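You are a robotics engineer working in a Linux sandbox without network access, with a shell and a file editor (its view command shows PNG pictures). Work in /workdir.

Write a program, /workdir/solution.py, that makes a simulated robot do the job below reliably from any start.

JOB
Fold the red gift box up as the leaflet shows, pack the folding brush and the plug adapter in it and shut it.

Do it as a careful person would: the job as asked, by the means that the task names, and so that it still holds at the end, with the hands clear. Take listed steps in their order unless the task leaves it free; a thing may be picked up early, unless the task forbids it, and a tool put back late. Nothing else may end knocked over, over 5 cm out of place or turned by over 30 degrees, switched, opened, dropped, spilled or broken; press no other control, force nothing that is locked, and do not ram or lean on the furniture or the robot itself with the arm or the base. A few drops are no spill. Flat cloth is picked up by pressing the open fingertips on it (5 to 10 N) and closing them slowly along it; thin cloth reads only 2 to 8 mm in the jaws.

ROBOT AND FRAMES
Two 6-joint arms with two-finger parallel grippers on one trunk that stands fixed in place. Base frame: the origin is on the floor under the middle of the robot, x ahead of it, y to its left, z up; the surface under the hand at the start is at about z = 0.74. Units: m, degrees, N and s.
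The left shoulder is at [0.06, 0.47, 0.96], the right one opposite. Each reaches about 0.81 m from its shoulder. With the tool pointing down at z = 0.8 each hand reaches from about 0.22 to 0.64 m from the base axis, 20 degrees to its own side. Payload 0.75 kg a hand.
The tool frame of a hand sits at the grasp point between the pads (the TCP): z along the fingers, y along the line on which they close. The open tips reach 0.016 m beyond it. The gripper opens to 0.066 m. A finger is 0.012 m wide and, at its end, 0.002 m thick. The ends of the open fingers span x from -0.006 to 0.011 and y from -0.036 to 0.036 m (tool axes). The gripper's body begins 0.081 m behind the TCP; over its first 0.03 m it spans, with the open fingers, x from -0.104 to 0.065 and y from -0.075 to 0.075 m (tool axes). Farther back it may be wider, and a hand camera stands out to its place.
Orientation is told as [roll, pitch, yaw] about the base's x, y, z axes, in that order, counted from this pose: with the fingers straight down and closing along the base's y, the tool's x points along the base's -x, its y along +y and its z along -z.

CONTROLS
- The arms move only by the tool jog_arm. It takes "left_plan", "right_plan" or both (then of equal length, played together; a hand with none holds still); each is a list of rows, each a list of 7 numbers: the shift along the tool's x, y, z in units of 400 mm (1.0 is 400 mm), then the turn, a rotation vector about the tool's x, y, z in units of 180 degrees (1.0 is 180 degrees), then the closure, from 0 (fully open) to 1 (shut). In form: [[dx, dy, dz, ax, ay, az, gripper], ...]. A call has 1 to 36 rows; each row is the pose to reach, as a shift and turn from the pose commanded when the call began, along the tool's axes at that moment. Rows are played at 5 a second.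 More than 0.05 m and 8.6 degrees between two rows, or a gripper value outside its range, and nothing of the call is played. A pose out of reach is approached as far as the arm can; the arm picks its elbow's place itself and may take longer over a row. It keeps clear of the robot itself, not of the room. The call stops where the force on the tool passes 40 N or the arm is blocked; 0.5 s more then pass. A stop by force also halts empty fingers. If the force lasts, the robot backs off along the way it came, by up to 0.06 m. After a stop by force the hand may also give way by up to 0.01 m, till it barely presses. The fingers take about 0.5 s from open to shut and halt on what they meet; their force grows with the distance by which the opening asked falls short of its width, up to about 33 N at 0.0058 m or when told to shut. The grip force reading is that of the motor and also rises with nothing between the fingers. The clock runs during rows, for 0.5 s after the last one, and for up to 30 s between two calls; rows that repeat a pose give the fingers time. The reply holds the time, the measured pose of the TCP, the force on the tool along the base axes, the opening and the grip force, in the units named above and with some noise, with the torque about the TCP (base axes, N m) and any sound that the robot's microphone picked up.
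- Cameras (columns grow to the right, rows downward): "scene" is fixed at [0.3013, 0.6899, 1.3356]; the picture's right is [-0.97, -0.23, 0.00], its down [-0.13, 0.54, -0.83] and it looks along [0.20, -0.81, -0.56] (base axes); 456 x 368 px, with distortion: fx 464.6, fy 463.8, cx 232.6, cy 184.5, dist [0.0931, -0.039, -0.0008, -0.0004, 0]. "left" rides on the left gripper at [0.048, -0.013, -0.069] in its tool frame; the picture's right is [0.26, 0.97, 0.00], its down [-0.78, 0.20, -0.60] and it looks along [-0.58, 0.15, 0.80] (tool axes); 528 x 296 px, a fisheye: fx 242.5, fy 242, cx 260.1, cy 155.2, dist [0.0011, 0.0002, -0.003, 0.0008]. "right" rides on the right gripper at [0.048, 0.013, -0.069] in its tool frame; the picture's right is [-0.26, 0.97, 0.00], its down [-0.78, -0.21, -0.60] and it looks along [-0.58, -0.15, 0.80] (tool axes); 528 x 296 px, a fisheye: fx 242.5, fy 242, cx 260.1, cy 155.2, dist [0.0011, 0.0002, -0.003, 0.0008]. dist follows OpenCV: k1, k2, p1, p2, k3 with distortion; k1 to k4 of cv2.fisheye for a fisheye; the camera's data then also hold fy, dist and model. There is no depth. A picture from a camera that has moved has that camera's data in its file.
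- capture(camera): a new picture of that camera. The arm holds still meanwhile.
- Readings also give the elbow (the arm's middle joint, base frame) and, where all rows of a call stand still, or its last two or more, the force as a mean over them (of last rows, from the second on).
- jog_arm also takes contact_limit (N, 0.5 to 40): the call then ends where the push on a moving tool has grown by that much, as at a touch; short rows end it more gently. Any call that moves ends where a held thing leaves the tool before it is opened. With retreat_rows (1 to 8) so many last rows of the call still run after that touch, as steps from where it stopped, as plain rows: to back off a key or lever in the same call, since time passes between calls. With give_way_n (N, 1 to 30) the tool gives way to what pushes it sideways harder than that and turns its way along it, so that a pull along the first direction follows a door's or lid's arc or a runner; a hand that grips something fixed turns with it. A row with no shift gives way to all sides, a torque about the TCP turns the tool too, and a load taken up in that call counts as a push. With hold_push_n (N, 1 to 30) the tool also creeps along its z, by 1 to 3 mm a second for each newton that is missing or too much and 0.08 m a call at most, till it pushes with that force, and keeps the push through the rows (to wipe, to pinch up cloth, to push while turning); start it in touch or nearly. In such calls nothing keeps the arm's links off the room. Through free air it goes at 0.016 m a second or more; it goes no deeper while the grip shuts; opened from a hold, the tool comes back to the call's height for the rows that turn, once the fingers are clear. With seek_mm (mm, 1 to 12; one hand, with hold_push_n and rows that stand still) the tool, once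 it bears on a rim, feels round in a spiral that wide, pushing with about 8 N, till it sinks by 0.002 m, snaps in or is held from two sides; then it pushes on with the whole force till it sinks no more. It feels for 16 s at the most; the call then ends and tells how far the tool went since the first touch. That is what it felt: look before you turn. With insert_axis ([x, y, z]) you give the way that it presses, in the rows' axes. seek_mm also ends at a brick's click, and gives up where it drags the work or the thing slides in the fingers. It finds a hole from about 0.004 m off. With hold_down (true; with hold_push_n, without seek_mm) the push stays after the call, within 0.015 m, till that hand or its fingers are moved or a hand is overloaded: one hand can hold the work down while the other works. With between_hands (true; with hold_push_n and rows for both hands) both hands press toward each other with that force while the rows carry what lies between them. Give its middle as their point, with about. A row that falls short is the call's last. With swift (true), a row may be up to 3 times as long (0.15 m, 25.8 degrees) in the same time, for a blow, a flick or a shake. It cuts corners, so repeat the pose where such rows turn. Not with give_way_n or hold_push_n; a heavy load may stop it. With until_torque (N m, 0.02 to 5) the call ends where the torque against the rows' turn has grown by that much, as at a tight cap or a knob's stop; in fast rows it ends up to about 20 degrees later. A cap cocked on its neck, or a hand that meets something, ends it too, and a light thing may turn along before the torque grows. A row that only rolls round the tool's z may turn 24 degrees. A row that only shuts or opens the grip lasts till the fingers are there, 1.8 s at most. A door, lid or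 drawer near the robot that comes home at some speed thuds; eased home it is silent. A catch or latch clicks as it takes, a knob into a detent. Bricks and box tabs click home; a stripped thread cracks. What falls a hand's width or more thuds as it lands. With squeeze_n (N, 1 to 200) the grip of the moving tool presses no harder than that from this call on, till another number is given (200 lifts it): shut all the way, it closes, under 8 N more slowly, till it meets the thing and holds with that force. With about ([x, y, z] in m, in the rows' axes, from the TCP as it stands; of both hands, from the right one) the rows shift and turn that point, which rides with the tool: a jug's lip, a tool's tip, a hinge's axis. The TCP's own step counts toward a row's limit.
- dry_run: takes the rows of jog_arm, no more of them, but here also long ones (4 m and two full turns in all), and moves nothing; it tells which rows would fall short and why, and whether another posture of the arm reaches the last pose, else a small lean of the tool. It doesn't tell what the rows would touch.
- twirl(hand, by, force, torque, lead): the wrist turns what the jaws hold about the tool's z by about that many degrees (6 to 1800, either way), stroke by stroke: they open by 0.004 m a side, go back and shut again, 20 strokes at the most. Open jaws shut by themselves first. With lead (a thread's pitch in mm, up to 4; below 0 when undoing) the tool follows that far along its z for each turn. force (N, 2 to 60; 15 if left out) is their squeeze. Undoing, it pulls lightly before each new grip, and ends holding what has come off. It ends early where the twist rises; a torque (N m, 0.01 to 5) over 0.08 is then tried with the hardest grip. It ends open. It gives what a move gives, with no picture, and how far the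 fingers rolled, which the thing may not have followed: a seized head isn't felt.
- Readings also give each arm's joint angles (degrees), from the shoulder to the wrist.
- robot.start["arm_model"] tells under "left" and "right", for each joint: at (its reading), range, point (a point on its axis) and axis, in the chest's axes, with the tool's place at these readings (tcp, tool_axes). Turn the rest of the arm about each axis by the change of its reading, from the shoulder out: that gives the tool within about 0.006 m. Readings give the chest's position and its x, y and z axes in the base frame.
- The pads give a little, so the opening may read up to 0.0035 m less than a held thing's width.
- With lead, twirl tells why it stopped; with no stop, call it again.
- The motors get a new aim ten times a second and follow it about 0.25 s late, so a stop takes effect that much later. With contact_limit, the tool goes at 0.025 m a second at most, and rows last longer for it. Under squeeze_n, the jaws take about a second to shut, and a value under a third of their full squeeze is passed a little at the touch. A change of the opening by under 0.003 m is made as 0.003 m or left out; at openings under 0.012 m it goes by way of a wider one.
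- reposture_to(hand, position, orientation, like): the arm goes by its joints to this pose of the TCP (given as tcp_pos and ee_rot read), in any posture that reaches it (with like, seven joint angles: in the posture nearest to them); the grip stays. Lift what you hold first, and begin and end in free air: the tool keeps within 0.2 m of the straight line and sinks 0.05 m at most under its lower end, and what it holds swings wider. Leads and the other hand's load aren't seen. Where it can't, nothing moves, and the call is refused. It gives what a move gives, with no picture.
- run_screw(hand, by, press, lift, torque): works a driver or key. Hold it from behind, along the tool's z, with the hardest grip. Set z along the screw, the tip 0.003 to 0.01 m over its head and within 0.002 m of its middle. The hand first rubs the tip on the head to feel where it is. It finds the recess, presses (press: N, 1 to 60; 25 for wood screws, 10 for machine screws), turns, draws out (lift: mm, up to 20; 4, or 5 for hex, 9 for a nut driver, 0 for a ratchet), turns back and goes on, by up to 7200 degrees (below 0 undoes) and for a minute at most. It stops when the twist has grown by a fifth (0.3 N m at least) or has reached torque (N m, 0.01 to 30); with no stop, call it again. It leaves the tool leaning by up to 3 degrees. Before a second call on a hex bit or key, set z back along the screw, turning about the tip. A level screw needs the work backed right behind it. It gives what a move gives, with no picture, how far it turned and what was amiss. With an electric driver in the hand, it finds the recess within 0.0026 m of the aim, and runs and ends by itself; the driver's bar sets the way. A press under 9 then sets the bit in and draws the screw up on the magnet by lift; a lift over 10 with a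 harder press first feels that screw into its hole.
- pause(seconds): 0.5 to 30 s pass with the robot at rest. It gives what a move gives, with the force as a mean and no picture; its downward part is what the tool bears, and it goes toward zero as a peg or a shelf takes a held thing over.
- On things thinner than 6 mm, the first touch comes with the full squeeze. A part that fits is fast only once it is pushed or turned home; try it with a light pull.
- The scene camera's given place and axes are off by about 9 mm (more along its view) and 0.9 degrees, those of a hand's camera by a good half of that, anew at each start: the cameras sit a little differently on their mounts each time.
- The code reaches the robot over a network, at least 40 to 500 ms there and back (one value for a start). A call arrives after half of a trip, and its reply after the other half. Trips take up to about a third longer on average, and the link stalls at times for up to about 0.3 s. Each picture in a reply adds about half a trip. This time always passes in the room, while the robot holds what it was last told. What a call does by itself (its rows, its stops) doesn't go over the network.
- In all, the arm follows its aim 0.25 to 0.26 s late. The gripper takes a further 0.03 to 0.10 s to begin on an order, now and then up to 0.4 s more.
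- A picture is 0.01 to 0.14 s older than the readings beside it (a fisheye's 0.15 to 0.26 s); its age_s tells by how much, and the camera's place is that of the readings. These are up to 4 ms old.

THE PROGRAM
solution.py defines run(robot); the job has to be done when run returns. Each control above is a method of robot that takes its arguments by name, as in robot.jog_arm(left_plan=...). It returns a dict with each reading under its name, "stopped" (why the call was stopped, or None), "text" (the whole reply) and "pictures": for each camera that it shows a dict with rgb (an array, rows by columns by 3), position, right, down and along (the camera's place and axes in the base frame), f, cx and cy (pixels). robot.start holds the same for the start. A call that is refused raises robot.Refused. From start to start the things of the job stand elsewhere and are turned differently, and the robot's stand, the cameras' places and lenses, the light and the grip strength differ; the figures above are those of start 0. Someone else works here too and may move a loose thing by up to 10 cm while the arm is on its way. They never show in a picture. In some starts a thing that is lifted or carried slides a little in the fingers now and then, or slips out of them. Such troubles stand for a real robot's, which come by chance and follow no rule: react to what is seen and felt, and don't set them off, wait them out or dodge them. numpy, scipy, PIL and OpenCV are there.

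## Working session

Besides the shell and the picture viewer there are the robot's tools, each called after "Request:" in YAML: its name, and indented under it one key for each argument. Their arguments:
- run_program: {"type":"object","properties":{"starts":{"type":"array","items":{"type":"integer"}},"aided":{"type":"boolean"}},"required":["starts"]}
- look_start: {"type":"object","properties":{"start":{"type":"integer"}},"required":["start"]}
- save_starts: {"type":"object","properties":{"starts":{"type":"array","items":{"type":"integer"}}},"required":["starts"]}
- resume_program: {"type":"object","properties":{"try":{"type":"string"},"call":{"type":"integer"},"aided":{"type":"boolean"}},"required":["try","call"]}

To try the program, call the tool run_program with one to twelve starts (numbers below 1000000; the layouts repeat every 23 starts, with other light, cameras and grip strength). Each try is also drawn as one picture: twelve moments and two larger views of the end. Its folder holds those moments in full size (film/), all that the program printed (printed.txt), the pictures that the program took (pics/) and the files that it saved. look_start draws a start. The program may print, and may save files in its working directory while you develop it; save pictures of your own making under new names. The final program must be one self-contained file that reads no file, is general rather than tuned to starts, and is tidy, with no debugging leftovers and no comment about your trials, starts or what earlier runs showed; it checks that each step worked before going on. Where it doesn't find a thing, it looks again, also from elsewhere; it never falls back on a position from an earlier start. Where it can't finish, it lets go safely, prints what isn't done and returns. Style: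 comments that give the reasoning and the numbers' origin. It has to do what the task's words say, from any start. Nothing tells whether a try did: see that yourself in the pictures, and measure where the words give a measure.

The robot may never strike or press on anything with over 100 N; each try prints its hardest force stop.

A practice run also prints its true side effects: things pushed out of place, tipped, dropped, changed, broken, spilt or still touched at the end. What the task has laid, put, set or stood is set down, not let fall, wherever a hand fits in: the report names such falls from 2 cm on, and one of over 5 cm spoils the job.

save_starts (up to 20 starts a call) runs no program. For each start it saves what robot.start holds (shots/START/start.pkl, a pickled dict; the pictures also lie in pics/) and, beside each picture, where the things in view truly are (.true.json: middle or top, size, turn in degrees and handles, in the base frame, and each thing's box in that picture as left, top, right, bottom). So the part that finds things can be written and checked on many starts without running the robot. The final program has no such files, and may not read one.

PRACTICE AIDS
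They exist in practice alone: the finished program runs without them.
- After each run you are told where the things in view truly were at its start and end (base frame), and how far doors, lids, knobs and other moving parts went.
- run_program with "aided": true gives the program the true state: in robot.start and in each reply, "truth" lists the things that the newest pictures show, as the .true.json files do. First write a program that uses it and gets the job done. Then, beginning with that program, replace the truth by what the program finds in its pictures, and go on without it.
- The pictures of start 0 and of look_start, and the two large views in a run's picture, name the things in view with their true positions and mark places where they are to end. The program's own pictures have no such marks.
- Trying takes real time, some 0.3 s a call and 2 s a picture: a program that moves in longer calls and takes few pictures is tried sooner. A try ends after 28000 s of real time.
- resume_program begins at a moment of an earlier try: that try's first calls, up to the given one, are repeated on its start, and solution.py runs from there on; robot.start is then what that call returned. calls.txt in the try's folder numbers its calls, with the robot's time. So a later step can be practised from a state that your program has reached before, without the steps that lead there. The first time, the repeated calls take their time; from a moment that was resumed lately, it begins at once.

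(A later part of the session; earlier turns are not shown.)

```bash
cd /workdir && ls && wc -l src/*.py && cat src/fold.py
```

```text
cal1.pkl
cal5.pkl
cal6.pkl
dev.py
devlib.py
devrun.py
exp.py
exp2.py
exp3.py
exp_wings.py
explib.py
fake.py
full.py
lib.py
mk.sh
mont.py
old
old2
pics
resume.pkl
runs
shots
solution.py
src
start0
t.py
t2.py
t3.py
v
   255 src/arm.py
   222 src/bench.py
    97 src/box.py
    71 src/calibrate.py
   279 src/fold.py
   123 src/geo.py
   109 src/items.py
    34 src/main.py
   185 src/pack.py
    70 src/room.py
    53 src/shape.py
   150 src/shut.py
   255 src/station.py
   218 src/vision.py
  2121 total


# ----------------------------------------------------------------- folding
# A crease that is held for 5 s keeps about 0.63 of its bend beyond 8 degrees, so all
# that has to stay up by itself is bent well past its place.

SET = 25                          # rows that make those 5 s
SPINS = 1, -1                     # which finger is the inner one
# A panel's length out from its crease, and the places along the crease where it can be taken (mm).
SPANS = {"right_side": (57, (0, -40, 40)), "left_side": (57, (0, -40, 40)), "right_wing": (50, (202,)),
         "left_wing": (50, (-202,)), "flap": (48.4, (0, -45, 45))}
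BASE_PLACES = list(product((-25, 0, 25), (0, 15, 30, 45)))
END_PLACES = [(0, 165), (0, 210), (0, -155)]


class Spot(namedtuple("Spot", "name spin along")):
    """A place and way round to take a panel that lies on the table."""

    def at(self, roll, gap, out=-3, up=0):
        return straddle(FLAT.hinge(self.name), roll, gap, self.spin, out, self.along, up)

    @property
    def pinch(self):
        return self.at(0, CARD, -CARD / 2)

    @property
    def poses(self):
        """The extremes of levering it up."""
        return self.at(*np.transpose([(0, 66, -3, 65), (-4, 66, -3, 0), (25, 60, -3, 0), (48, 66, -3, 0),
                                      (48, 45, -3, 0), (0, 4, -3, 0)]))


def spots(*names):
    return [Spot(name, spin, along) for name in names for along in SPANS[name][1] for spin in SPINS]


def rest_angle(bend):
    return 0.63 * (bend - 8)


def span_of(box, name):
    """How far a panel reaches out from its crease, and how high (mm)."""
    angle = np.radians(box[name])
    return SPANS[name][0] * np.cos(angle) + CARD * np.sin(angle), SPANS[name][0] * np.sin(angle)


def stroke(bench, arm, spot):
    """Bend a panel up that lies too low for a finger to get under it.

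    One fingertip presses inside the crease while the other clamps the far edge, and the hand
    rolls up about the first. Both hold by friction alone, of about half their force. So the
    hand presses hard, squeezes little, and pulls inward, which loads the edge but not the tip.
    """
    name, at = spot.name, spot.at
    span, height = span_of(bench.box, name)
    inset = min((66 - span) / 2, 8)
    wide = span + 2 * inset
    pull = -3.5 * (bench.box.pose @ FLAT.hinge(name))[:3, 0]
    # At this roll, and as the wrist gives, the outer fingertip is beside the edge and just on the table.
    low = -1.4
    bench.approach(arm, at(low, wide, -inset, 25 + height), wide)
    bench.work(arm, at(low, wide, -inset), step=0.008)
    bench.go(arm, arm.goal, push=21, hold=1)
    bench.expect(**{name: bench.box[name]})
    gap = bench.grip(arm, bench.box.pose @ at(low, span + inset - 0.5, -inset), 6, push=pull - 21 * Z)
    if gap < span - 1 - height / 6:
        raise Trouble("the edge was missed")
    bench.anchor(arm, at(low, gap, -inset))
    bench.work(arm, *at(np.linspace(low, 20, 9), gap, -inset), push=pull - 21 * Z)
    if height < 10 and arm.gap < gap - 10:
        raise Trouble("the edge slipped off the finger")
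    # By now the crease has broken, and takes less force.
    bench.work(arm, *at(np.linspace(23, 48, 10), gap, -inset), push=pull - 14 * Z, hold=SET - 5)
    bench.expect(**{name: rest_angle(bench.box[name] + 50 + inset / 2)})
    bench.work(arm, at(48, 66, -inset, 2), gap=66, hold=3)
    bench.leave(arm, bench.box.pose @ at(30, 66, 3, 45))


def lever_up(bench, arm, spot):
    while span_of(bench.box, spot.name)[1] < 0.62 * SPANS[spot.name][0]:
        stroke(bench, arm, spot)


def pinch_root(bench, arm, spot):
    """From 38 degrees on, a panel's edge slides up the pad, and shutting the fingers stands it upright."""
    span, height = span_of(bench.box, spot.name)
    bench.approach(arm, spot.at(0, span + 14, -4, 12 + height), span + 14)
    bench.work(arm, spot.at(0, span + 14, -4), step=0.008)
    bench.go(arm, arm.goal, push=16, hold=1)
    bench.expect(**{spot.name: bench.box[spot.name]})
    for gap in np.linspace(span, 8, 4):
        bench.work(arm, spot.at(0, gap, -4), gap=gap, push=16, hold=1, squeeze_n=12)
    if not 1.2 < bench.grip(arm, bench.box.pose @ spot.pinch, 12, push=3) < 8:
        raise Trouble("the panel did not stand up between the fingers")
    bench.anchor(arm, spot.pinch)


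def raise_panel(bench, names):
    """Stand a side or a wing up and lean it in by 45 degrees."""
    arm, spot, _ = bench.station([Way(spot, spot.poses, 66) for spot in spots(*names)])
    lever_up(bench, arm, spot)
    pinch_root(bench, arm, spot)
    bench.expect(**{spot.name: 69})
    bench.work(arm, *spot.at(np.linspace(0, 45, 10), CARD, -CARD / 2, 4), push=2, hold=SET)
    bench.work(arm, spot.at(0, CARD, -3, 2))
    bench.release(arm, 50, bench.box.pose @ spot.at(0, 50, -8, 2))
    bench.leave(arm, bench.box.pose @ spot.at(0, 50, -8, 65))


def overbend_side(bench, names):
    """Push a side over to 152 degrees with one pad, 47 mm from the crease: then it stays upright."""
    def at(name, spin, angle):
        x, _, z = np.moveaxis(1000 * apply(turn(1, -np.asarray(angle)), mm(47, 0, -CARD / 2)), -1, 0)
        return straddle(bench.box.hinge(name), 0, 40, spin, x - 40, 0, z - CARD / 2)

    ways = [Way((name, spin), np.array([move(0, 0, 35) @ at(name, spin, 45), *at(name, spin, (45, 90, 152))]), 40)
            for name, spin in product(names, SPINS)]
    arm, (name, spin), hold = bench.station(ways, holds(bench.box, END_PLACES, 40))
    bench.hold(bench.other(arm), hold, 6)
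    start = bench.box[name] - 14
    bench.approach(arm, move(0, 0, 35) @ at(name, spin, start), 40)
    bench.expect(**{name: 89}, **{ear: -14 for ear in EARS if PANELS[ear].parent == name})
    bench.work(arm, *at(name, spin, np.linspace(start, 135, 11)))
    down = (bench.box.pose @ bench.box.hinge(name) @ turn(1, -152))[:3, 2]
    bench.work(arm, at(name, spin, 152), push=12 * down, step=0.003, hold=SET + 5)
    bench.work(arm, *at(name, spin, np.linspace(135, 75, 8)))
    bench.leave(arm)
    bench.leave(bench.other(arm))


def on_ear(box, name, spin, depth):
    """A pinch on an ear from above, 38 mm from its crease and `depth` below its top."""
    x, y = np.sign(PANELS[name].corners[0])
    axes = np.transpose([-x * spin * Y, spin * Z, -x * X])
    return box.frames()[name] @ move(x * (146.5 - depth), y * (63.2 + 38), CARD / 2) @ pose(axes) @ FINGERTIP


def fold_ear(bench, names):
    """Swing an ear in to 150 degrees."""
    def at(name, spin, angle, side=88):
        return on_ear(bench.box.but(**{PANELS[name].parent: side, name: angle}), name, spin, 13)

    ways = [Way((name, spin), np.array([move(0, 0, 30) @ at(name, spin, -14), *at(name, spin, np.linspace(-14, 150, 8)),
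                                        move(0, 0, 35) @ at(name, spin, 90)]), 26)
            for name, spin in product(names, SPINS)]
    arm, (name, spin), hold = bench.station(ways, holds(bench.box, END_PLACES, 40))
    bench.hold(bench.other(arm), hold, 6)
    start = bench.box[name]
    first = at(name, spin, start, bench.box[PANELS[name].parent])
    bench.approach(arm, move(0, 0, 30) @ first, 30)
    bench.work(arm, first, step=0.008)
    if not 1.2 < bench.grip(arm, arm.goal, 8) < 6:
        raise Trouble("the ear was missed")
    bench.expect(**{name: 89})
    bench.work(arm, *at(name, spin, np.linspace(start, 150, 22)), push=1, hold=SET)
    bench.work(arm, *at(name, spin, np.linspace(150, 90, 8)), push=1)
    bench.release(arm, 20)
    bench.leave(arm)
    bench.leave(bench.other(arm))


def crease_front(bench, _):
    """Tip the box forward by a front ear, so that the table bends the front wall.

    Levering it up like the sides would break the inner wall's crease first; a broken crease
    takes all further bend, and the wall would then jam on the floor instead of rolling over.
    """
    def tipped(angle):
        return CREASES["front"] @ turn(1, angle) @ inv(CREASES["front"])

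    def at(name, spin):
        return on_ear(bench.box, name, spin, 30)

    top = 45
    swept = apply(tipped(np.linspace(10, top, 6)), bench.box.points(["back", "lid", "flap"] + WINGS)).reshape(-1, 3)

    def clear(name, spin):
        return lambda arm, frame: arm.clearance(arm.ik(frame @ tipped(top) @ at(name, spin)), CARD, apply(frame, swept)) > 15

    ways = [Way((name, spin), np.array([move(0, 0, 45) @ at(name, spin), *tipped(np.linspace(0, top, 4)) @ at(name, spin)]),
                20, suits=clear(name, spin)) for name, spin in product(("right_front_ear", "left_front_ear"), SPINS)]
    arm, choice, _ = bench.station(ways)
    bench.park(bench.other(arm))
    bench.approach(arm, move(0, 0, 45) @ at(*choice), 24)
    bench.work(arm, at(*choice), step=0.008)
    if not 1.2 < bench.grip(arm, arm.goal, 25) < 6:
        raise Trouble("the ear was missed")
    bench.expect(front=rest_angle(top))
    bench.work(arm, *tipped(np.linspace(0, top, 16)) @ at(*choice), push=4, hold=SET)
    bench.work(arm, *tipped(np.linspace(top, 0, 16)) @ at(*choice), push=2)
    bench.release(arm, 24)
    bench.leave(arm, move(0, 0, 45) @ arm.goal)


# Rolling the inner wall over: angles of front, rim and inner wall; the hand's roll; the outer
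# finger's distance from the front wall; the inner finger's place on the inner wall.
ROLL_OVER = np.array([(62, 0, 0, 28, 50, 36), (88, 20, 8, 28, 35, 36), (84, 66, 10, 28, 10, 42),
                      (84, 83, 15, 25, 4, 44), (86, 90, 25, 14, 3, 45), (88, 95, 35, 0, 3, 47),
                      (88, 95, 50, 0, 4, 49), (88, 95, 64, 0, 4, 50)], float)


def cupping(box, spin, keys):
    """One finger behind the front wall and the other on the inner wall's back. Gives poses and gaps."""
    front, rim, inner, roll, free, reach = keys.T
    frames = box.but(front=front, rim=rim, inner=inner).frames()
    tip = frames["inner"] @ move(0, -PANELS["inner"].distance - reach, 0)
    height = 1000 * (inv(frames["front"]) @ tip)[:, 2, 3]
    gaps = np.minimum(64, (height + free) / np.cos(np.radians(roll - 90 + front)))
    return straddle(pose(p=tip[:, :3, 3]) @ turn(2, -90), -roll, gaps, spin), gaps


def roll_inner_wall(bench, _):
    """Roll the inner wall over the ears, shut the fingers on both walls and press its tabs home."""
    def across(spin, gap, y, z=9):
        return straddle(move(0, y, z) @ turn(2, -90), 0, gap, spin)

    def scooping(spin, front, gap):
        """The far edge on a pad, 20 mm from the fingertip, with the hand leaning out."""
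        edge = bench.box.but(front=front).frames()["inner"] @ move(0, -187, 0)
        return straddle(pose(p=edge[..., :3, 3]) @ turn(2, -90), -28, gap, spin) @ move(0, 0, 20)

    keys, start = ROLL_OVER, max(min(bench.box["front"], 55) - 5, 14)
    ways = [Way(spin, np.array([move(0, -10, 30) @ scooping(spin, start, 4), scooping(spin, start, 4),
                                *cupping(bench.box, spin, keys)[0], across(spin, 12, -57), across(spin, 64, -31, 80)]),
                64, slice(6)) for spin in SPINS]
    arm, spin, hold = bench.station(ways, holds(bench.box, BASE_PLACES, 10))
    bench.hold(bench.other(arm), hold, 12)
    bench.approach(arm, move(0, -10, 30) @ scooping(spin, start, 4), 4)
    bench.work(arm, move(0, -10, 0) @ scooping(spin, start, 4))
    bench.expect(front=90, rim=81, inner=98)
    bench.work(arm, *scooping(spin, np.linspace(start, 50, 8), 4))
    bench.work(arm, scooping(spin, 58, 50), gap=50, hold=2)
    for k in range(len(keys) - 1):
        poses, gaps = cupping(bench.box, spin, np.linspace(keys[k], keys[k + 1], 7)[1:])
        bench.play(arm, arm.ik(bench.box.pose @ poses), gap=gaps, hold=2, push=3 * (k > 1))
        if k == 2:                # the wall is now between the fingers, and needs the holder's room
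            bench.leave(bench.other(arm))
            bench.park(bench.other(arm))
    bench.work(arm, across(spin, 31, -41), gap=31, step=0.003, hold=2)
    for gap in (25, 20, 16, 12.5):
        bench.work(arm, across(spin, gap, gap - 69.5), gap=gap, step=0.004, hold=3)
    bench.grip(arm, arm.goal, 6)
    gripped = arm.goal
    for depth, force in ((2, 5), (4, 10), (5, 15), (5, 22)):
        bench.go(arm, move(0, 0, -depth) @ gripped, push=force, step=0.002, hold=3)
        if "click" in bench.reply["text"] and force >= 10:
            break
    bench.release(arm, 64)
    bench.leave(arm, move(0, 0, 80) @ arm.goal)


def swung(crease, grip, angle, roll, outward=0.0):
    """A pinch with its fingertips carried round a crease by `angle`, but the hand rolled by only `roll`."""
    axis = FLAT.hinge(crease) @ move(0, 0, -CARD / 2)
    tips = inv(axis) @ grip @ inv(FINGERTIP)
    place = apply(turn(1, -angle) @ move(outward, 0, 0), tips[:3, 3])
    return axis @ pose(p=place) @ turn(1, -roll) @ pose(tips[:3, :3]) @ FINGERTIP


def raise_back(bench, _):
    """Stand the flap up and lift lid and back wall by it; the lid's own crease stays flat."""
    def at(spot, angle, roll=0.0):
        return swung("back", spot.pinch, angle, roll, np.minimum(angle / 3, 3))

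    ways = [Way(spot, np.array([*spot.poses, *at(spot, np.linspace(0, 95, 6)),
                                at(spot, 42, 52), at(spot, 44, 15) @ move(0, 0, -60)]), CARD, slice(6, None))
            for spot in spots("flap")]
    arm, spot, hold = bench.station(ways, holds(bench.box, BASE_PLACES, 10))
    lever_up(bench, arm, spot)
    pinch_root(bench, arm, spot)
    bench.hold(bench.other(arm), hold, 8)
    bench.expect(flap=52, back=40, lid=2)
    bench.work(arm, *at(spot, np.linspace(0, 94, 30)), hold=SET)
    # On the way up the flap was bent back, so it is set again on the way down.
    bench.work(arm, *at(spot, np.linspace(94, 55, 10)), *at(spot, *np.linspace((55, 0), (42, 52), 12).T), hold=SET)
    bench.work(arm, *at(spot, 44, np.linspace(48, 15, 6)))
    bench.release(arm, 40)
    bench.leave(arm, arm.goal @ move(0, 0, -60))
    bench.leave(bench.other(arm))
```

```bash
cd /workdir && cat src/station.py
```

```text
# ------------------------------------------------ where and how to do a step
# The arms reach only parts of the blank, so each step offers its ways as paths in the box's
# frame, and the box is moved when none of them can be followed where it lies.

# `shared` picks the poses during which the other hand holds the box; `suits` may rule out arms and places.
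Way = namedtuple("Way", "choice poses gap shared suits", defaults=[slice(None), lambda arm, frame: True])
Plan = namedtuple("Plan", "merit arm way hold")
ENOUGH, PLENTY = 6, 20            # degrees or mm to spare along a way


def straddle(hinge, roll, gap, spin, out=0, along=0, up=0):
    """One fingertip at a crease and the other `gap` farther out, rolled up about the first."""
    return (hinge @ move(out, along, up) @ turn(1, -roll) @ turn(2, -90 * spin) @ DOWN
            @ move(0, spin * gap / 2, 0) @ FINGERTIP)


def pressing(place, heading, tilt, spin, gap):
    """The fingertips down on a place (mm), the hand leaning back from `heading`."""
    T = move(*place) @ turn(2, heading) @ turn(1, -tilt) @ DOWN @ turn(2, spin) @ FINGERTIP
    return move(0, 0, place[2] - 1000 * apply(T, np.vstack(hand_parts(gap)[:2]))[:, 2].min()) @ T


def raised(box):
    """Points on the card that stands off the table."""
    points = box.points()
    return points[points[:, 2] > 0.008]


def holds(box, places, gap, tilts=(12, 22, 32)):
    """Ways to press the blank down at one of the places, clear of its walls."""
    walls, ways = raised(box), []
    for place, heading, tilt, spin in product(places, range(0, 360, 15), tilts, (0, 180)):
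        T = pressing((*place, CARD), heading, tilt, spin, gap)
        poses = np.array([T @ move(0, 0, -30), T])
        if hand_distance(poses, gap, walls).min() > 4:
            ways.append(Way(None, poses, gap))
    return ways


def wall_grips(box):
    """Ways to pinch a standing wall from above: over it, around it and shut on it."""
    ways = []
    for name, spin in product(SIDES + (["front"] if box["inner"] > 80 else []), (1, -1)):
        thick, lean = 10 if name == "front" else CARD, 57 * np.cos(np.radians(box[name]))
        inside, gap = min(lean, 0) + CARD / 2 - thick - 8, abs(lean) + thick + 16
        poses = np.array([straddle(box.hinge(name), 0, gap, spin, inside, up=up) for up in (70, 12)]
                         + [straddle(box.hinge(name), 0, thick, spin, CARD / 2 - thick, up=12)])
        if box[name] > 55 and hand_distance(poses, gap, box.points(WINGS + ["lid", "flap"])).min() > 10:
            ways.append(Way(name, poses, gap))
    return ways


def partners(way, offers):
    """The other hand's offers that keep clear of a way: the ways, their poses and their distances."""
    if offers is None:
        return None
    poses = np.array([offer.poses for offer in offers])
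    hand = apply(way.poses[way.shared], hand_points(way.gap)).reshape(-1, 3)
    room = np.array([hand_distance(offer.poses[-1], offer.gap, hand) for offer in offers])
    keep = np.flatnonzero(room > 5)
    return [offers[k] for k in keep], poses[keep], room[keep]


class Worker(Bench):
    """Chooses among ways, moves the box to suit them, and has the moves that all steps share."""

    def ease(self, arm, T, gap, scenery):
        """What the arm has to spare along true poses: to its limits, the stand, the table's edge and things."""
        q = arm.ik(T)
        slack = arm.slack(q)
        if slack < 0:
            return slack
        return min(slack, arm.off_stand(q, gap).min() + 5, 1000 * (T[:, 1, 3].min() - self.edge) - 15,
                   hand_distance(T, gap, scenery).min() - 4)

    def plan(self, frame, options, scenery):
        """The best arm, way and hold with the box at `frame`, or None."""
        best = Plan(0, None, None, None)
        for arm, (way, offers) in product(self.arms, options):
            ease = min(self.ease(arm, frame @ way.poses, way.gap, scenery), PLENTY)
            if ease < ENOUGH or not way.suits(arm, frame):
                continue
            if offers is None:
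                best = max(best, Plan(ease + PLENTY, arm, way, None), key=lambda plan: plan.merit)
                continue
            other, (hold_ways, poses, room) = self.other(arm), offers
            joints, room = other.ik(frame @ poses), np.minimum(room, PLENTY)
            slack = np.minimum(other.slack(joints), ease)
            bounds = (slack + room) * (slack >= ENOUGH)
            for k in np.argsort(-bounds)[:8]:
                if bounds[k] > best.merit:
                    hold = hold_ways[k]
                    both = min(ease, self.ease(other, frame @ hold.poses, hold.gap, scenery))
                    links = np.vstack(other.parts(joints[k, -1], hold.gap)[-2:])
                    free = np.all(arm.clearance(arm.ik(frame @ way.poses[way.shared]), way.gap, links) > 10)
                    if free and both >= ENOUGH and both + room[k] > best.merit:
                        best = Plan(both + room[k], arm, way, hold)
        return best if best.arm else None

    def better_place(self, options, scenery):
        """The box's pose that weighs best the way there against what is then to spare."""
        box, distance = self.box, distance_map(scenery)
        card = box.points()[::3]
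        low = card[card[:, 2] < 0.07]

        def margin(frames):
            points = apply(frames, low)
            # Flat panels may jut over the table's edge a little; at x = 0.115 the robot begins.
            return np.min([distance[cells_of(points)].min(-1) - 5, 1000 * (points[..., 1].min(-1) - self.edge) + 25,
                           1000 * (apply(frames, card)[..., 0].min(-1) - 0.115)], 0)

        # A flat blank can be dragged but not turned: the fingertips have too little leverage on it.
        yaws = range(-180, 180, 10) if wall_grips(box) else [box["yaw"]]
        x, y, yaw = np.array(list(product(range(250, 460, 15), range(-290, 200, 20), yaws))).T
        degrees = np.abs(wrap(yaw - box["yaw"]))
        cost = np.hypot(x - box["x"], y - box["y"]) / 25 + degrees / (10 if box["inner"] else 4)
        places, now = box.but(x=x, y=y, yaw=yaw).pose, min(margin(box.pose), 0)
        best = -np.inf, None
        for batch in np.array_split(np.argsort(cost), 60):
            if 2 * PLENTY - cost[batch[0]] < best[0]:
                break
            room = margin(places[batch])
            batch, room = batch[room > 0], room[room > 0]
            slack = np.max([arm.slack(arm.ik(places[batch, None] @ way.poses))
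                            for arm, (way, _) in product(self.arms, options)], 0)
            for k, spare, price in zip(batch, slack, cost[batch] + np.maximum(15 - room, 0) / 3):
                if spare >= ENOUGH + 2 and min(spare, PLENTY) + PLENTY - price > best[0]:
                    plan = self.plan(places[k], options, scenery)
                    if (plan and plan.merit - price > best[0]
                            and margin(polyline([box.pose, places[k]], 0.015, 4)).min() > now - 3):
                        best = plan.merit - price, places[k]
        if best[1] is None:
            raise Trouble("there is no place for the box from which the next step can be reached")
        return best[1]

    def shift_box(self, goal, scenery):
        """Slide the box toward a pose, as far as one grip goes: by a wall or, while flat, by pressing on it."""
        path, best = polyline([self.box.pose, goal], 0.012, 3), ((1, 0),)
        for grips in (wall_grips(self.box), holds(self.box, [(0, 0), (0, 185)][:1 + (not self.box["back"])], 66, (12,))):
            for arm, grip in product(self.arms, grips):
                if self.ease(arm, path[0] @ grip.poses, grip.gap, scenery) > 2:
                    eases = np.array([self.ease(arm, F @ grip.poses, grip.gap, scenery) for F in path] + [0])
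                    count = np.argmax(eases <= 2)
                    best = max(best, ((count, eases[:count].min()), arm, grip), key=lambda entry: entry[0])
            if best[0][0] > 1:
                break
        else:
            raise Trouble("the box cannot be taken hold of to move it")
        (count, _), arm, grip = best
        self.clear_for(arm, path[:count] @ grip.poses[-1], grip.gap)
        self.approach(arm, grip.poses[0], grip.gap)
        self.work(arm, grip.poses[1])
        if grip.choice:
            if self.grip(arm, self.box.pose @ grip.poses[2], 15) < 1.2:
                raise Trouble("the wall was missed")
            self.go(arm, *path[1:count] @ grip.poses[2], hold=2)
        else:
            # Fingertips slip on card unless they press hard, and then they lag: so they also push ahead.
            self.go(arm, arm.goal, push=8, hold=1)
            ahead = (path[count - 1] @ grip.poses[1] - arm.goal)[:3, 3]
            self.go(arm, *path[1:count] @ grip.poses[1], push=3.5 * unit(ahead) - 8 * Z, degrees=3, hold=2)
        F = path[count - 1]
        self.box = self.box.but(x=1000 * F[0, 3], y=1000 * F[1, 3], yaw=np.degrees(np.arctan2(F[1, 0], F[0, 0])))
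        self.release(arm, grip.gap, F @ grip.poses[1])
        self.leave(arm, F @ grip.poses[0])
        if not grip.choice:
            self.look()

    def station(self, ways, offers=None):
        """Choose an arm and one of the ways, and for the other arm one of the offers; move the box if need be."""
        options = [(way, partners(way, offers)) for way in ways]
        options = [(way, offers) for way, offers in options if offers is None or offers[0]]
        for _ in range(7):
            scenery = self.scenery()
            plan = self.plan(self.box.pose, options, scenery)
            if plan:
                self.clear_for(plan.arm, self.box.pose @ plan.way.poses, plan.way.gap)
                return plan.arm, plan.way.choice, plan.hold
            self.shift_box(self.better_place(options, scenery), scenery)
        raise Trouble("the box did not get to where the next step can be reached")

    # ---- shared moves

    def clear_for(self, arm, poses, gap):
        """Send the other hand away if it is near this arm's path."""
        other, q = self.other(arm), arm.ik(poses)
        if not other.busy and hand_distance(other.goal, other.gap, np.vstack([np.vstack(arm.parts(k, gap)) for k in q])) < 40:
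            self.park(other)

    def work(self, arm, *poses, **how):
        """Follow poses in the box's frame."""
        self.go(arm, *self.box.pose @ np.array(poses), **how)

    def approach(self, arm, T, gap):
        """Come to a pose in the box's frame and, unless the other hand has the box, make sure it is there."""
        self.reach(arm, self.box.pose @ T, gap)
        arm.busy = True
        if not self.other(arm).busy:
            self.glance(arm)

    def hold(self, arm, way, force):
        self.approach(arm, way.poses[0], way.gap)
        self.work(arm, way.poses[1], step=0.008)
        self.go(arm, arm.goal, push=force, hold=1)

    def grip(self, arm, T, squeeze, push=0.0):
        """Shut the fingers with that force (N) till they go no farther. Gives the opening."""
        for _ in range(6):
            before = arm.gap
            self.go(arm, T, gap=0, push=push, hold=4, squeeze_n=squeeze)
            if abs(arm.gap - before) < 1.5 or arm.gap < 4:
                break
        return arm.gap

    def release(self, arm, gap, T=None):
        if abs(arm.gap - gap) > 3:
            self.go(arm, arm.goal if T is None else T, gap=gap, hold=5, squeeze_n=200)

    def leave(self, arm, T=None):
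        """Draw the hand off, by default along its fingers."""
        self.go(arm, arm.goal @ move(0, 0, -40) if T is None else T)
        arm.busy = False

    def anchor(self, arm, T):
        """The hand has drawn the blank along, and stands at that pose in its frame."""
        shift = 1000 * (arm.now - self.box.pose @ T)[:, 3]
        self.box = self.box.but(x=self.box["x"] + shift[0], y=self.box["y"] + shift[1])

    def back_off(self):
        """After trouble: let go of the card and get the hands off it."""
        for arm in sorted(self.arms, key=lambda arm: -arm.goal[2, 3]):
            moves = [lambda: self.release(arm, min(arm.gap + 16, 66)), lambda: self.leave(arm),
                     lambda: self.go(arm, move(0, 0, 40) @ arm.goal)]
            for step in moves * arm.busy:
                try:
                    step()
                except Trouble:
                    pass
            arm.busy = False

    def persist(self, step, names, done):
        """Repeat a step, which sees to one of the names, until a look shows all of them done."""
        failures = 0
        while todo := [name for name in names if not done(name)]:
            if failures > 3:
                raise Trouble(f"it did not work with: {', '.join(todo)}".replace("_", " "))
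            try:
                step(self, todo)
            except Trouble as trouble:
                print(f"Starting the step over: {trouble}.")
                self.back_off()
            self.look()
            failures += not any(map(done, todo))
```

```bash
cd /workdir && cat src/bench.py src/box.py
```

```text
# --------------------------------------------------------------- the bench

class Bench(Body):
    """The robot, with what it knows of the box and the room."""

    def __init__(self, robot):
        super().__init__(robot)
        self.box = None
        self.loose = []           # creases that were bent since the last look
        self.items = {}           # poses by name of those seen on the table
        self.packed = {}          # the same, in the box's frame, of those that lie well in it
        self.edge = -1.0          # y of the table's right edge
        # Until the table has been surveyed, anything on its far half may be 0.1 m high.
        self.standing = standing_points(0.1 * (CELLS[..., 0] > 0.55))

    def other(self, arm):
        return self.arms[1 - self.arms.index(arm)]

    def scenery(self):
        """Points on what lies and stands around the box."""
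        return np.vstack([self.standing] + [item_points(item, self.items[item.name])
                                            for item in ITEMS if item.name in self.items])

    def things(self, arm):
        """Points on all that this arm must not hit."""
        other = self.other(arm)
        card = [apply(self.box.pose, self.box.points())] if self.box else []
        return np.vstack(card + [self.scenery()] + other.parts(other.q, other.gap))

    def route(self, arm, goal, gap):
        """A way through free air: out in a straight line, across by the joints, in in a straight line."""
        things = self.things(arm)

        def exits(T, gap):
            for back, up in ((0, 0), (0, 50), (50, 0), (50, 50), (0, 110), (90, 0), (60, 110), (0, 170)):
                end = move(0, 0, up) @ T @ move(0, 0, -back)
                q = arm.ik(polyline([T, end], 0.015, 5))
                if arm.slack(q[1:]) > -2:
                    room = arm.clearance(q, gap, things)
                    if room.min() > min(room[0], 8) - 1.5:
                        yield back + up, end, q[-1]

        ways = product(exits(arm.goal, arm.gap), list(exits(goal, gap)), (0, 70, 150))
        best = 8, None
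        for (out, start, q0), (back, _, q1), rise in sorted(ways, key=lambda w: w[0][0] + w[1][0] + w[2]):
            middle = arm.ik(move(0, 0, rise) @ arm.fk((q0 + q1) / 2))
            q = np.vstack([np.linspace(q0, middle, 14), np.linspace(middle, q1, 14)])
            if not arm.slack(q) > -2:
                continue
            lowest = 1000 * (apply(arm.fk(q), hand_points(gap))[..., 2].min() - TABLE)
            room = min(arm.clearance(q, max(gap, arm.gap), things).min(), lowest + 10)
            if room > best[0]:
                best = room, ([start] if out else [], [middle, q1] if rise else [q1], [goal] if back else [])
            if room > 25:
                break
        return best[1]

    def reach(self, arm, goal, gap=None):
        """Bring the hand to a true pose, clear of everything."""
        gap = arm.gap if gap is None else gap
        way = self.route(arm, goal, gap)
        if not way and not self.other(arm).busy and not arm.busy:
            arm.busy = True
            try:
                self.park(self.other(arm))
            finally:
                arm.busy = False
            way = self.route(arm, goal, gap)
        if not way:
            raise Trouble(f"the {arm.hand} arm has no free way")
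        out, across, back = way
        if out:
            self.go(arm, *out)
        self.swing(arm, *across, gap=gap)
        self.sync(arm, arm.aim)
        if back:
            self.go(arm, *back, hold=1)

    # ---- looking

    def view(self, arm=None):
        pic = self.picture(arm)
        camera = arm.camera(pic["q"]) if arm else camera_pose(pic)
        return View(pic, camera, [part for arm in self.arms for part in arm.parts(arm.q, arm.gap)])

    def aim_camera(self, arm, target, distance=340, slope=40, veer=0):
        """Put the hand's camera that far (mm) from the target, looking down on it from its own side."""
        things, gap = self.things(arm), 66 if arm.empty else arm.gap
        changes = product((0, 50, 100, 160), (0, -12, 12, -24), (0, -20, 20, -40, 40))
        for farther, steeper, aside in sorted(changes, key=lambda c: c[0] / 3 + abs(c[1]) + abs(c[2]) * 0.7):
            # The clear part of the picture lies about 21 degrees off the fingers' axis.
            T = (pose(p=target) @ turn(2, arm.heading(target) + veer + aside) @ turn(1, -slope - steeper)
                 @ move(0, 0, distance + farther) @ turn(1, 21) @ DOWN @ move(-48, 0, 69))
            q = arm.ik(T)[None]
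            if arm.slack(q) > 5 and arm.clearance(q, gap, things)[0] > 40:
                if apart(T, arm.goal)[0] > 0.03 or apart(T, arm.goal)[1] > 8 or gap > arm.gap + 5:
                    self.reach(arm, T, gap)
                return
        raise Trouble(f"the {arm.hand} hand has no place to look from")

    def overview(self, veer=0):
        """Both hands stand back and look at the box."""
        points = apply(self.box.pose, self.box.points())
        target = (points.min(0) + points.max(0)) / 2
        for arm in sorted(self.arms, key=lambda arm: np.linalg.norm(arm.goal[:3, 3] - target)):
            self.aim_camera(arm, target, veer=veer * np.sign(arm.shoulder[1]))
        return [self.view(arm) for arm in self.arms]

    def park(self, arm):
        """Out of the other arm's way."""
        side = np.sign(arm.shoulder[1])
        self.reach(arm, move(350, 380 * side, 1020) @ turn(2, -30 * side) @ DOWN)

    def expect(self, **angles):
        """Take it that creases now stand at these angles, until the next look."""
        self.box = self.box.but(**angles)
        self.loose += [name for name in angles if name not in self.loose]

    def look(self):
        """See where the box is and how its loose creases stand; if that fails, from other sides too."""
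        for veer in (0, -30, 25):
            views = self.overview(veer)
            box = see_box(views, self.box, self.loose)
            if mismatch(views, box) > 0.02:
                bent = [name for name in PANELS if self.box[name]]
                again = see_box(views, search_box(views, self.box, 140, 48)[0], bent)
                box = min(box, again, key=lambda box: mismatch(views, box))
            if mismatch(views, box) < 0.04:
                self.box, self.loose = box, []
                return
        raise Trouble("the box does not look as it should")

    def glance(self, arm):
        """A last look from just over the work: it takes out what is left of this arm's errors."""
        views = [self.view(arm)]
        box = see_box(views, self.box, shift=3)
        if mismatch(views, box) > 0.1 or apart(box.pose, self.box.pose)[0] > 0.012:
            raise Trouble("the box is not where it was")
        self.box = box

    def find_blank(self, veer):
        """Search the scene picture and, if that isn't enough, the hands' pictures from more and more places."""
        def search(views):
            return search_box(views, Box(x=380, y=-80, yaw=0), 300, 180)

        views = [self.view()]
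        for y in (None, 0, -200, 200):
            if y is not None:
                for arm in self.arms:
                    self.aim_camera(arm, mm(380, y, 740), distance=400)
                views += [self.view(arm) for arm in self.arms] + [self.view()]
            box, share = search(views)
            if share > 0.35:
                self.box = box
                self.box, share = search(views + self.overview(veer))
                if share > 0.45:
                    return
        raise Trouble("the flat box was not found")

    def calibrate(self):
        """Find the blank and the arms' errors; anew if the blank was moved meanwhile."""
        for arm in self.arms:
            self.sync(arm, arm.q)
        for attempt, veer in enumerate((0, -30, 25, 0)):
            self.find_blank(veer)
            sights, views = {arm: [] for arm in self.arms}, []

            def note(view):
                sight = sight_of(view, self.box)
                views.append(view)
                if sight:
                    sights[view.pic["arm"]].append(sight)
                    self.box, good = fit_errors(sights, self.box)
                    return good

            for view in self.overview():
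                note(view)
            for arm in self.arms:
                self.park(self.other(arm))
                pic = views[self.arms.index(arm)].pic
                for q in telling_postures(arm, pic, self.box, self.things(arm), 10, attempt):
                    if self.route(arm, arm.fk(q), 66):
                        self.reach(arm, arm.fk(q), 66)
                        note(self.view(arm))
            last = self.overview()
            good = [note(view) for view in last][-1]
            for view in views:
                view.camera = view.pic["arm"].camera(view.pic["q"])
            before, after = (see_box(pair, self.box) for pair in (views[:2], last))
            shift, angle = apart(before.pose, after.pose)
            if good and min(good) >= 9 and shift < 0.003 and angle < 1:
                return views
        raise Trouble("the arms could not be calibrated")

    def sweep(self, x):
        """Pictures of a strip across the table, x mm ahead."""
        views = []
        for arm in self.arms:
            side = np.sign(arm.shoulder[1])
            for y in (-190, -40, 110, 260):
                self.aim_camera(arm, mm(x, side * y, 740), distance=310, slope=35)
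                views.append(self.view(arm))
        return views

    def note_item(self, item, views, allowed=True):
        """Search the table, short of the leaflets at its far edge. Tells whether the item was found."""
        x, y, _ = np.moveaxis(CELLS, -1, 0)
        allowed = allowed & (x > 0.15) & (x < 0.73) & (y > self.edge) & (distance_map(self.standing) > 12)
        T, score = find_item(item, views, allowed)
        if score > 0.38:
            self.items[item.name] = T
        return score > 0.38

    def survey(self, views):
        """Learn where the table ends and what is on it."""
        views = views[-2:] + self.sweep(580)
        self.edge = table_edge(views, self.box)
        self.standing = standing_points(neighbour_heights(views))
        for item in ITEMS:
            self.note_item(item, views)


# ----------------------------------------------------------------- the box
# The box's frame has its origin on the table under the middle of the base and +y toward
# the lid. Sizes are in mm, measured on pictures of the flat blank.

CARD = 3.0
Panel = namedtuple("Panel", "parent heading distance corners")


def blank_panels():
    """Each panel hangs on a crease that lies `distance` from the origin, toward `heading`."""
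    def whole(*half):
        return np.array(half + tuple((-x, y) for x, y in half[::-1]), float)

    panels = {
        "base": Panel(None, 0, 0, whole((91.5, -66.5), (91.5, 66.5))),
        "front": Panel("base", -90, 66.5, whole((92, -123.5), (92, -66.5))),
        "rim": Panel("front", -90, 123.5, whole((88.8, -130.5), (89, -123.5))),
        "inner": Panel("rim", -90, 130.5, whole((33, -187), (34.5, -190), (65, -190), (66.5, -187),
                                                (86.5, -187), (88.8, -130.5))),
        "back": Panel("base", 90, 66.5, whole((92, 66.5), (92, 123.8))),
        "lid": Panel("back", 90, 123.8, whole((88, 123.8), (88, 246.6))),
        "flap": Panel("lid", 90, 246.6, whole((82, 246.6), (70.5, 295))),
    }
    side = np.array([(91.5, -63.2), (148.5, -63.2), (148.5, 63.2), (91.5, 63.2)])
    ear = np.array([(94.5, 63.2), (146.5, 63.2), (146.5, 104.3), (137, 122.5), (94.5, 122.5)])
    wing = np.array([(87, 128.3), (96, 130), (107, 137), (117, 148), (127, 163), (137, 182), (137, 221.5),
                     (87, 239.8)])
    for name, k, heading in (("right", 1, 0), ("left", -1, 180)):
        panels[f"{name}_side"] = Panel("base", heading, 91.5, side * (k, 1))
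        panels[f"{name}_front_ear"] = Panel(f"{name}_side", -90, 63.2, ear * (k, -1))
        panels[f"{name}_back_ear"] = Panel(f"{name}_side", 90, 63.2, ear * (k, 1))
        panels[f"{name}_wing"] = Panel("lid", heading, 87, wing * (k, 1))
    return panels


PANELS = blank_panels()
SIDES, EARS, WINGS = ([name for name in PANELS if name.endswith(kind)] for kind in ("side", "ear", "wing"))
CREASES = {name: turn(2, p.heading) @ move(p.distance, 0, CARD / 2) for name, p in PANELS.items()}


def border(corners, step):
    """Points along a polygon, with the direction in which it goes on from each."""
    points, ways = [], []
    for a, b in zip(corners, np.roll(corners, -1, 0)):
        n = int(np.ceil(np.linalg.norm(b - a) / step))
        points += list(np.linspace(a, b, n, endpoint=False))
        ways += [unit(b - a)] * n
    return np.array(points), np.array(ways)


def face(corners, step=12):
    """Points (m) all over a panel, in the middle of the card."""
    ticks = [np.arange(a + step / 2, b - step / 3, step) for a, b in zip(corners.min(0), corners.max(0))]
    grid = np.stack(np.meshgrid(*ticks), -1).reshape(-1, 2)
    inside = [cv2.pointPolygonTest(corners.astype(np.float32), p.tolist(), False) > 0 for p in grid]
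    flat = np.vstack([border(corners, 8)[0], grid[np.array(inside, bool)]])
    return np.c_[flat, np.full(len(flat), CARD / 2)] / 1000


FACES = {name: face(panel.corners) for name, panel in PANELS.items()}


class Box(dict):
    """The box's place (x, y in mm, yaw) and the angles of its creases; arrays give stacks of poses."""

    def __missing__(self, name):
        return 0.0

    def but(self, **changes):
        return Box(self, **changes)

    @property
    def pose(self):
        return move(self["x"], self["y"], 1000 * TABLE) @ turn(2, self["yaw"])

    def frames(self):
        """For each panel the motion that takes it from the flat blank to its place in the box's frame."""
        frames = {"base": np.eye(4)}
        for name, panel in list(PANELS.items())[1:]:
            frames[name] = frames[panel.parent] @ CREASES[name] @ turn(1, -self[name]) @ inv(CREASES[name])
        return frames

    def point(self, name, *flat):
        return apply(self.frames()[name], mm(*flat))

    def hinge(self, name):
        """Frame on the parent's inner face at a crease: x out across it, y along it, z up."""
        return self.frames()[PANELS[name].parent] @ CREASES[name] @ move(0, 0, CARD / 2)

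    def points(self, names=PANELS):
        frames = self.frames()
        return np.vstack([apply(frames[name], FACES[name]) for name in names] + [np.zeros((0, 3))])


FLAT = Box()
```

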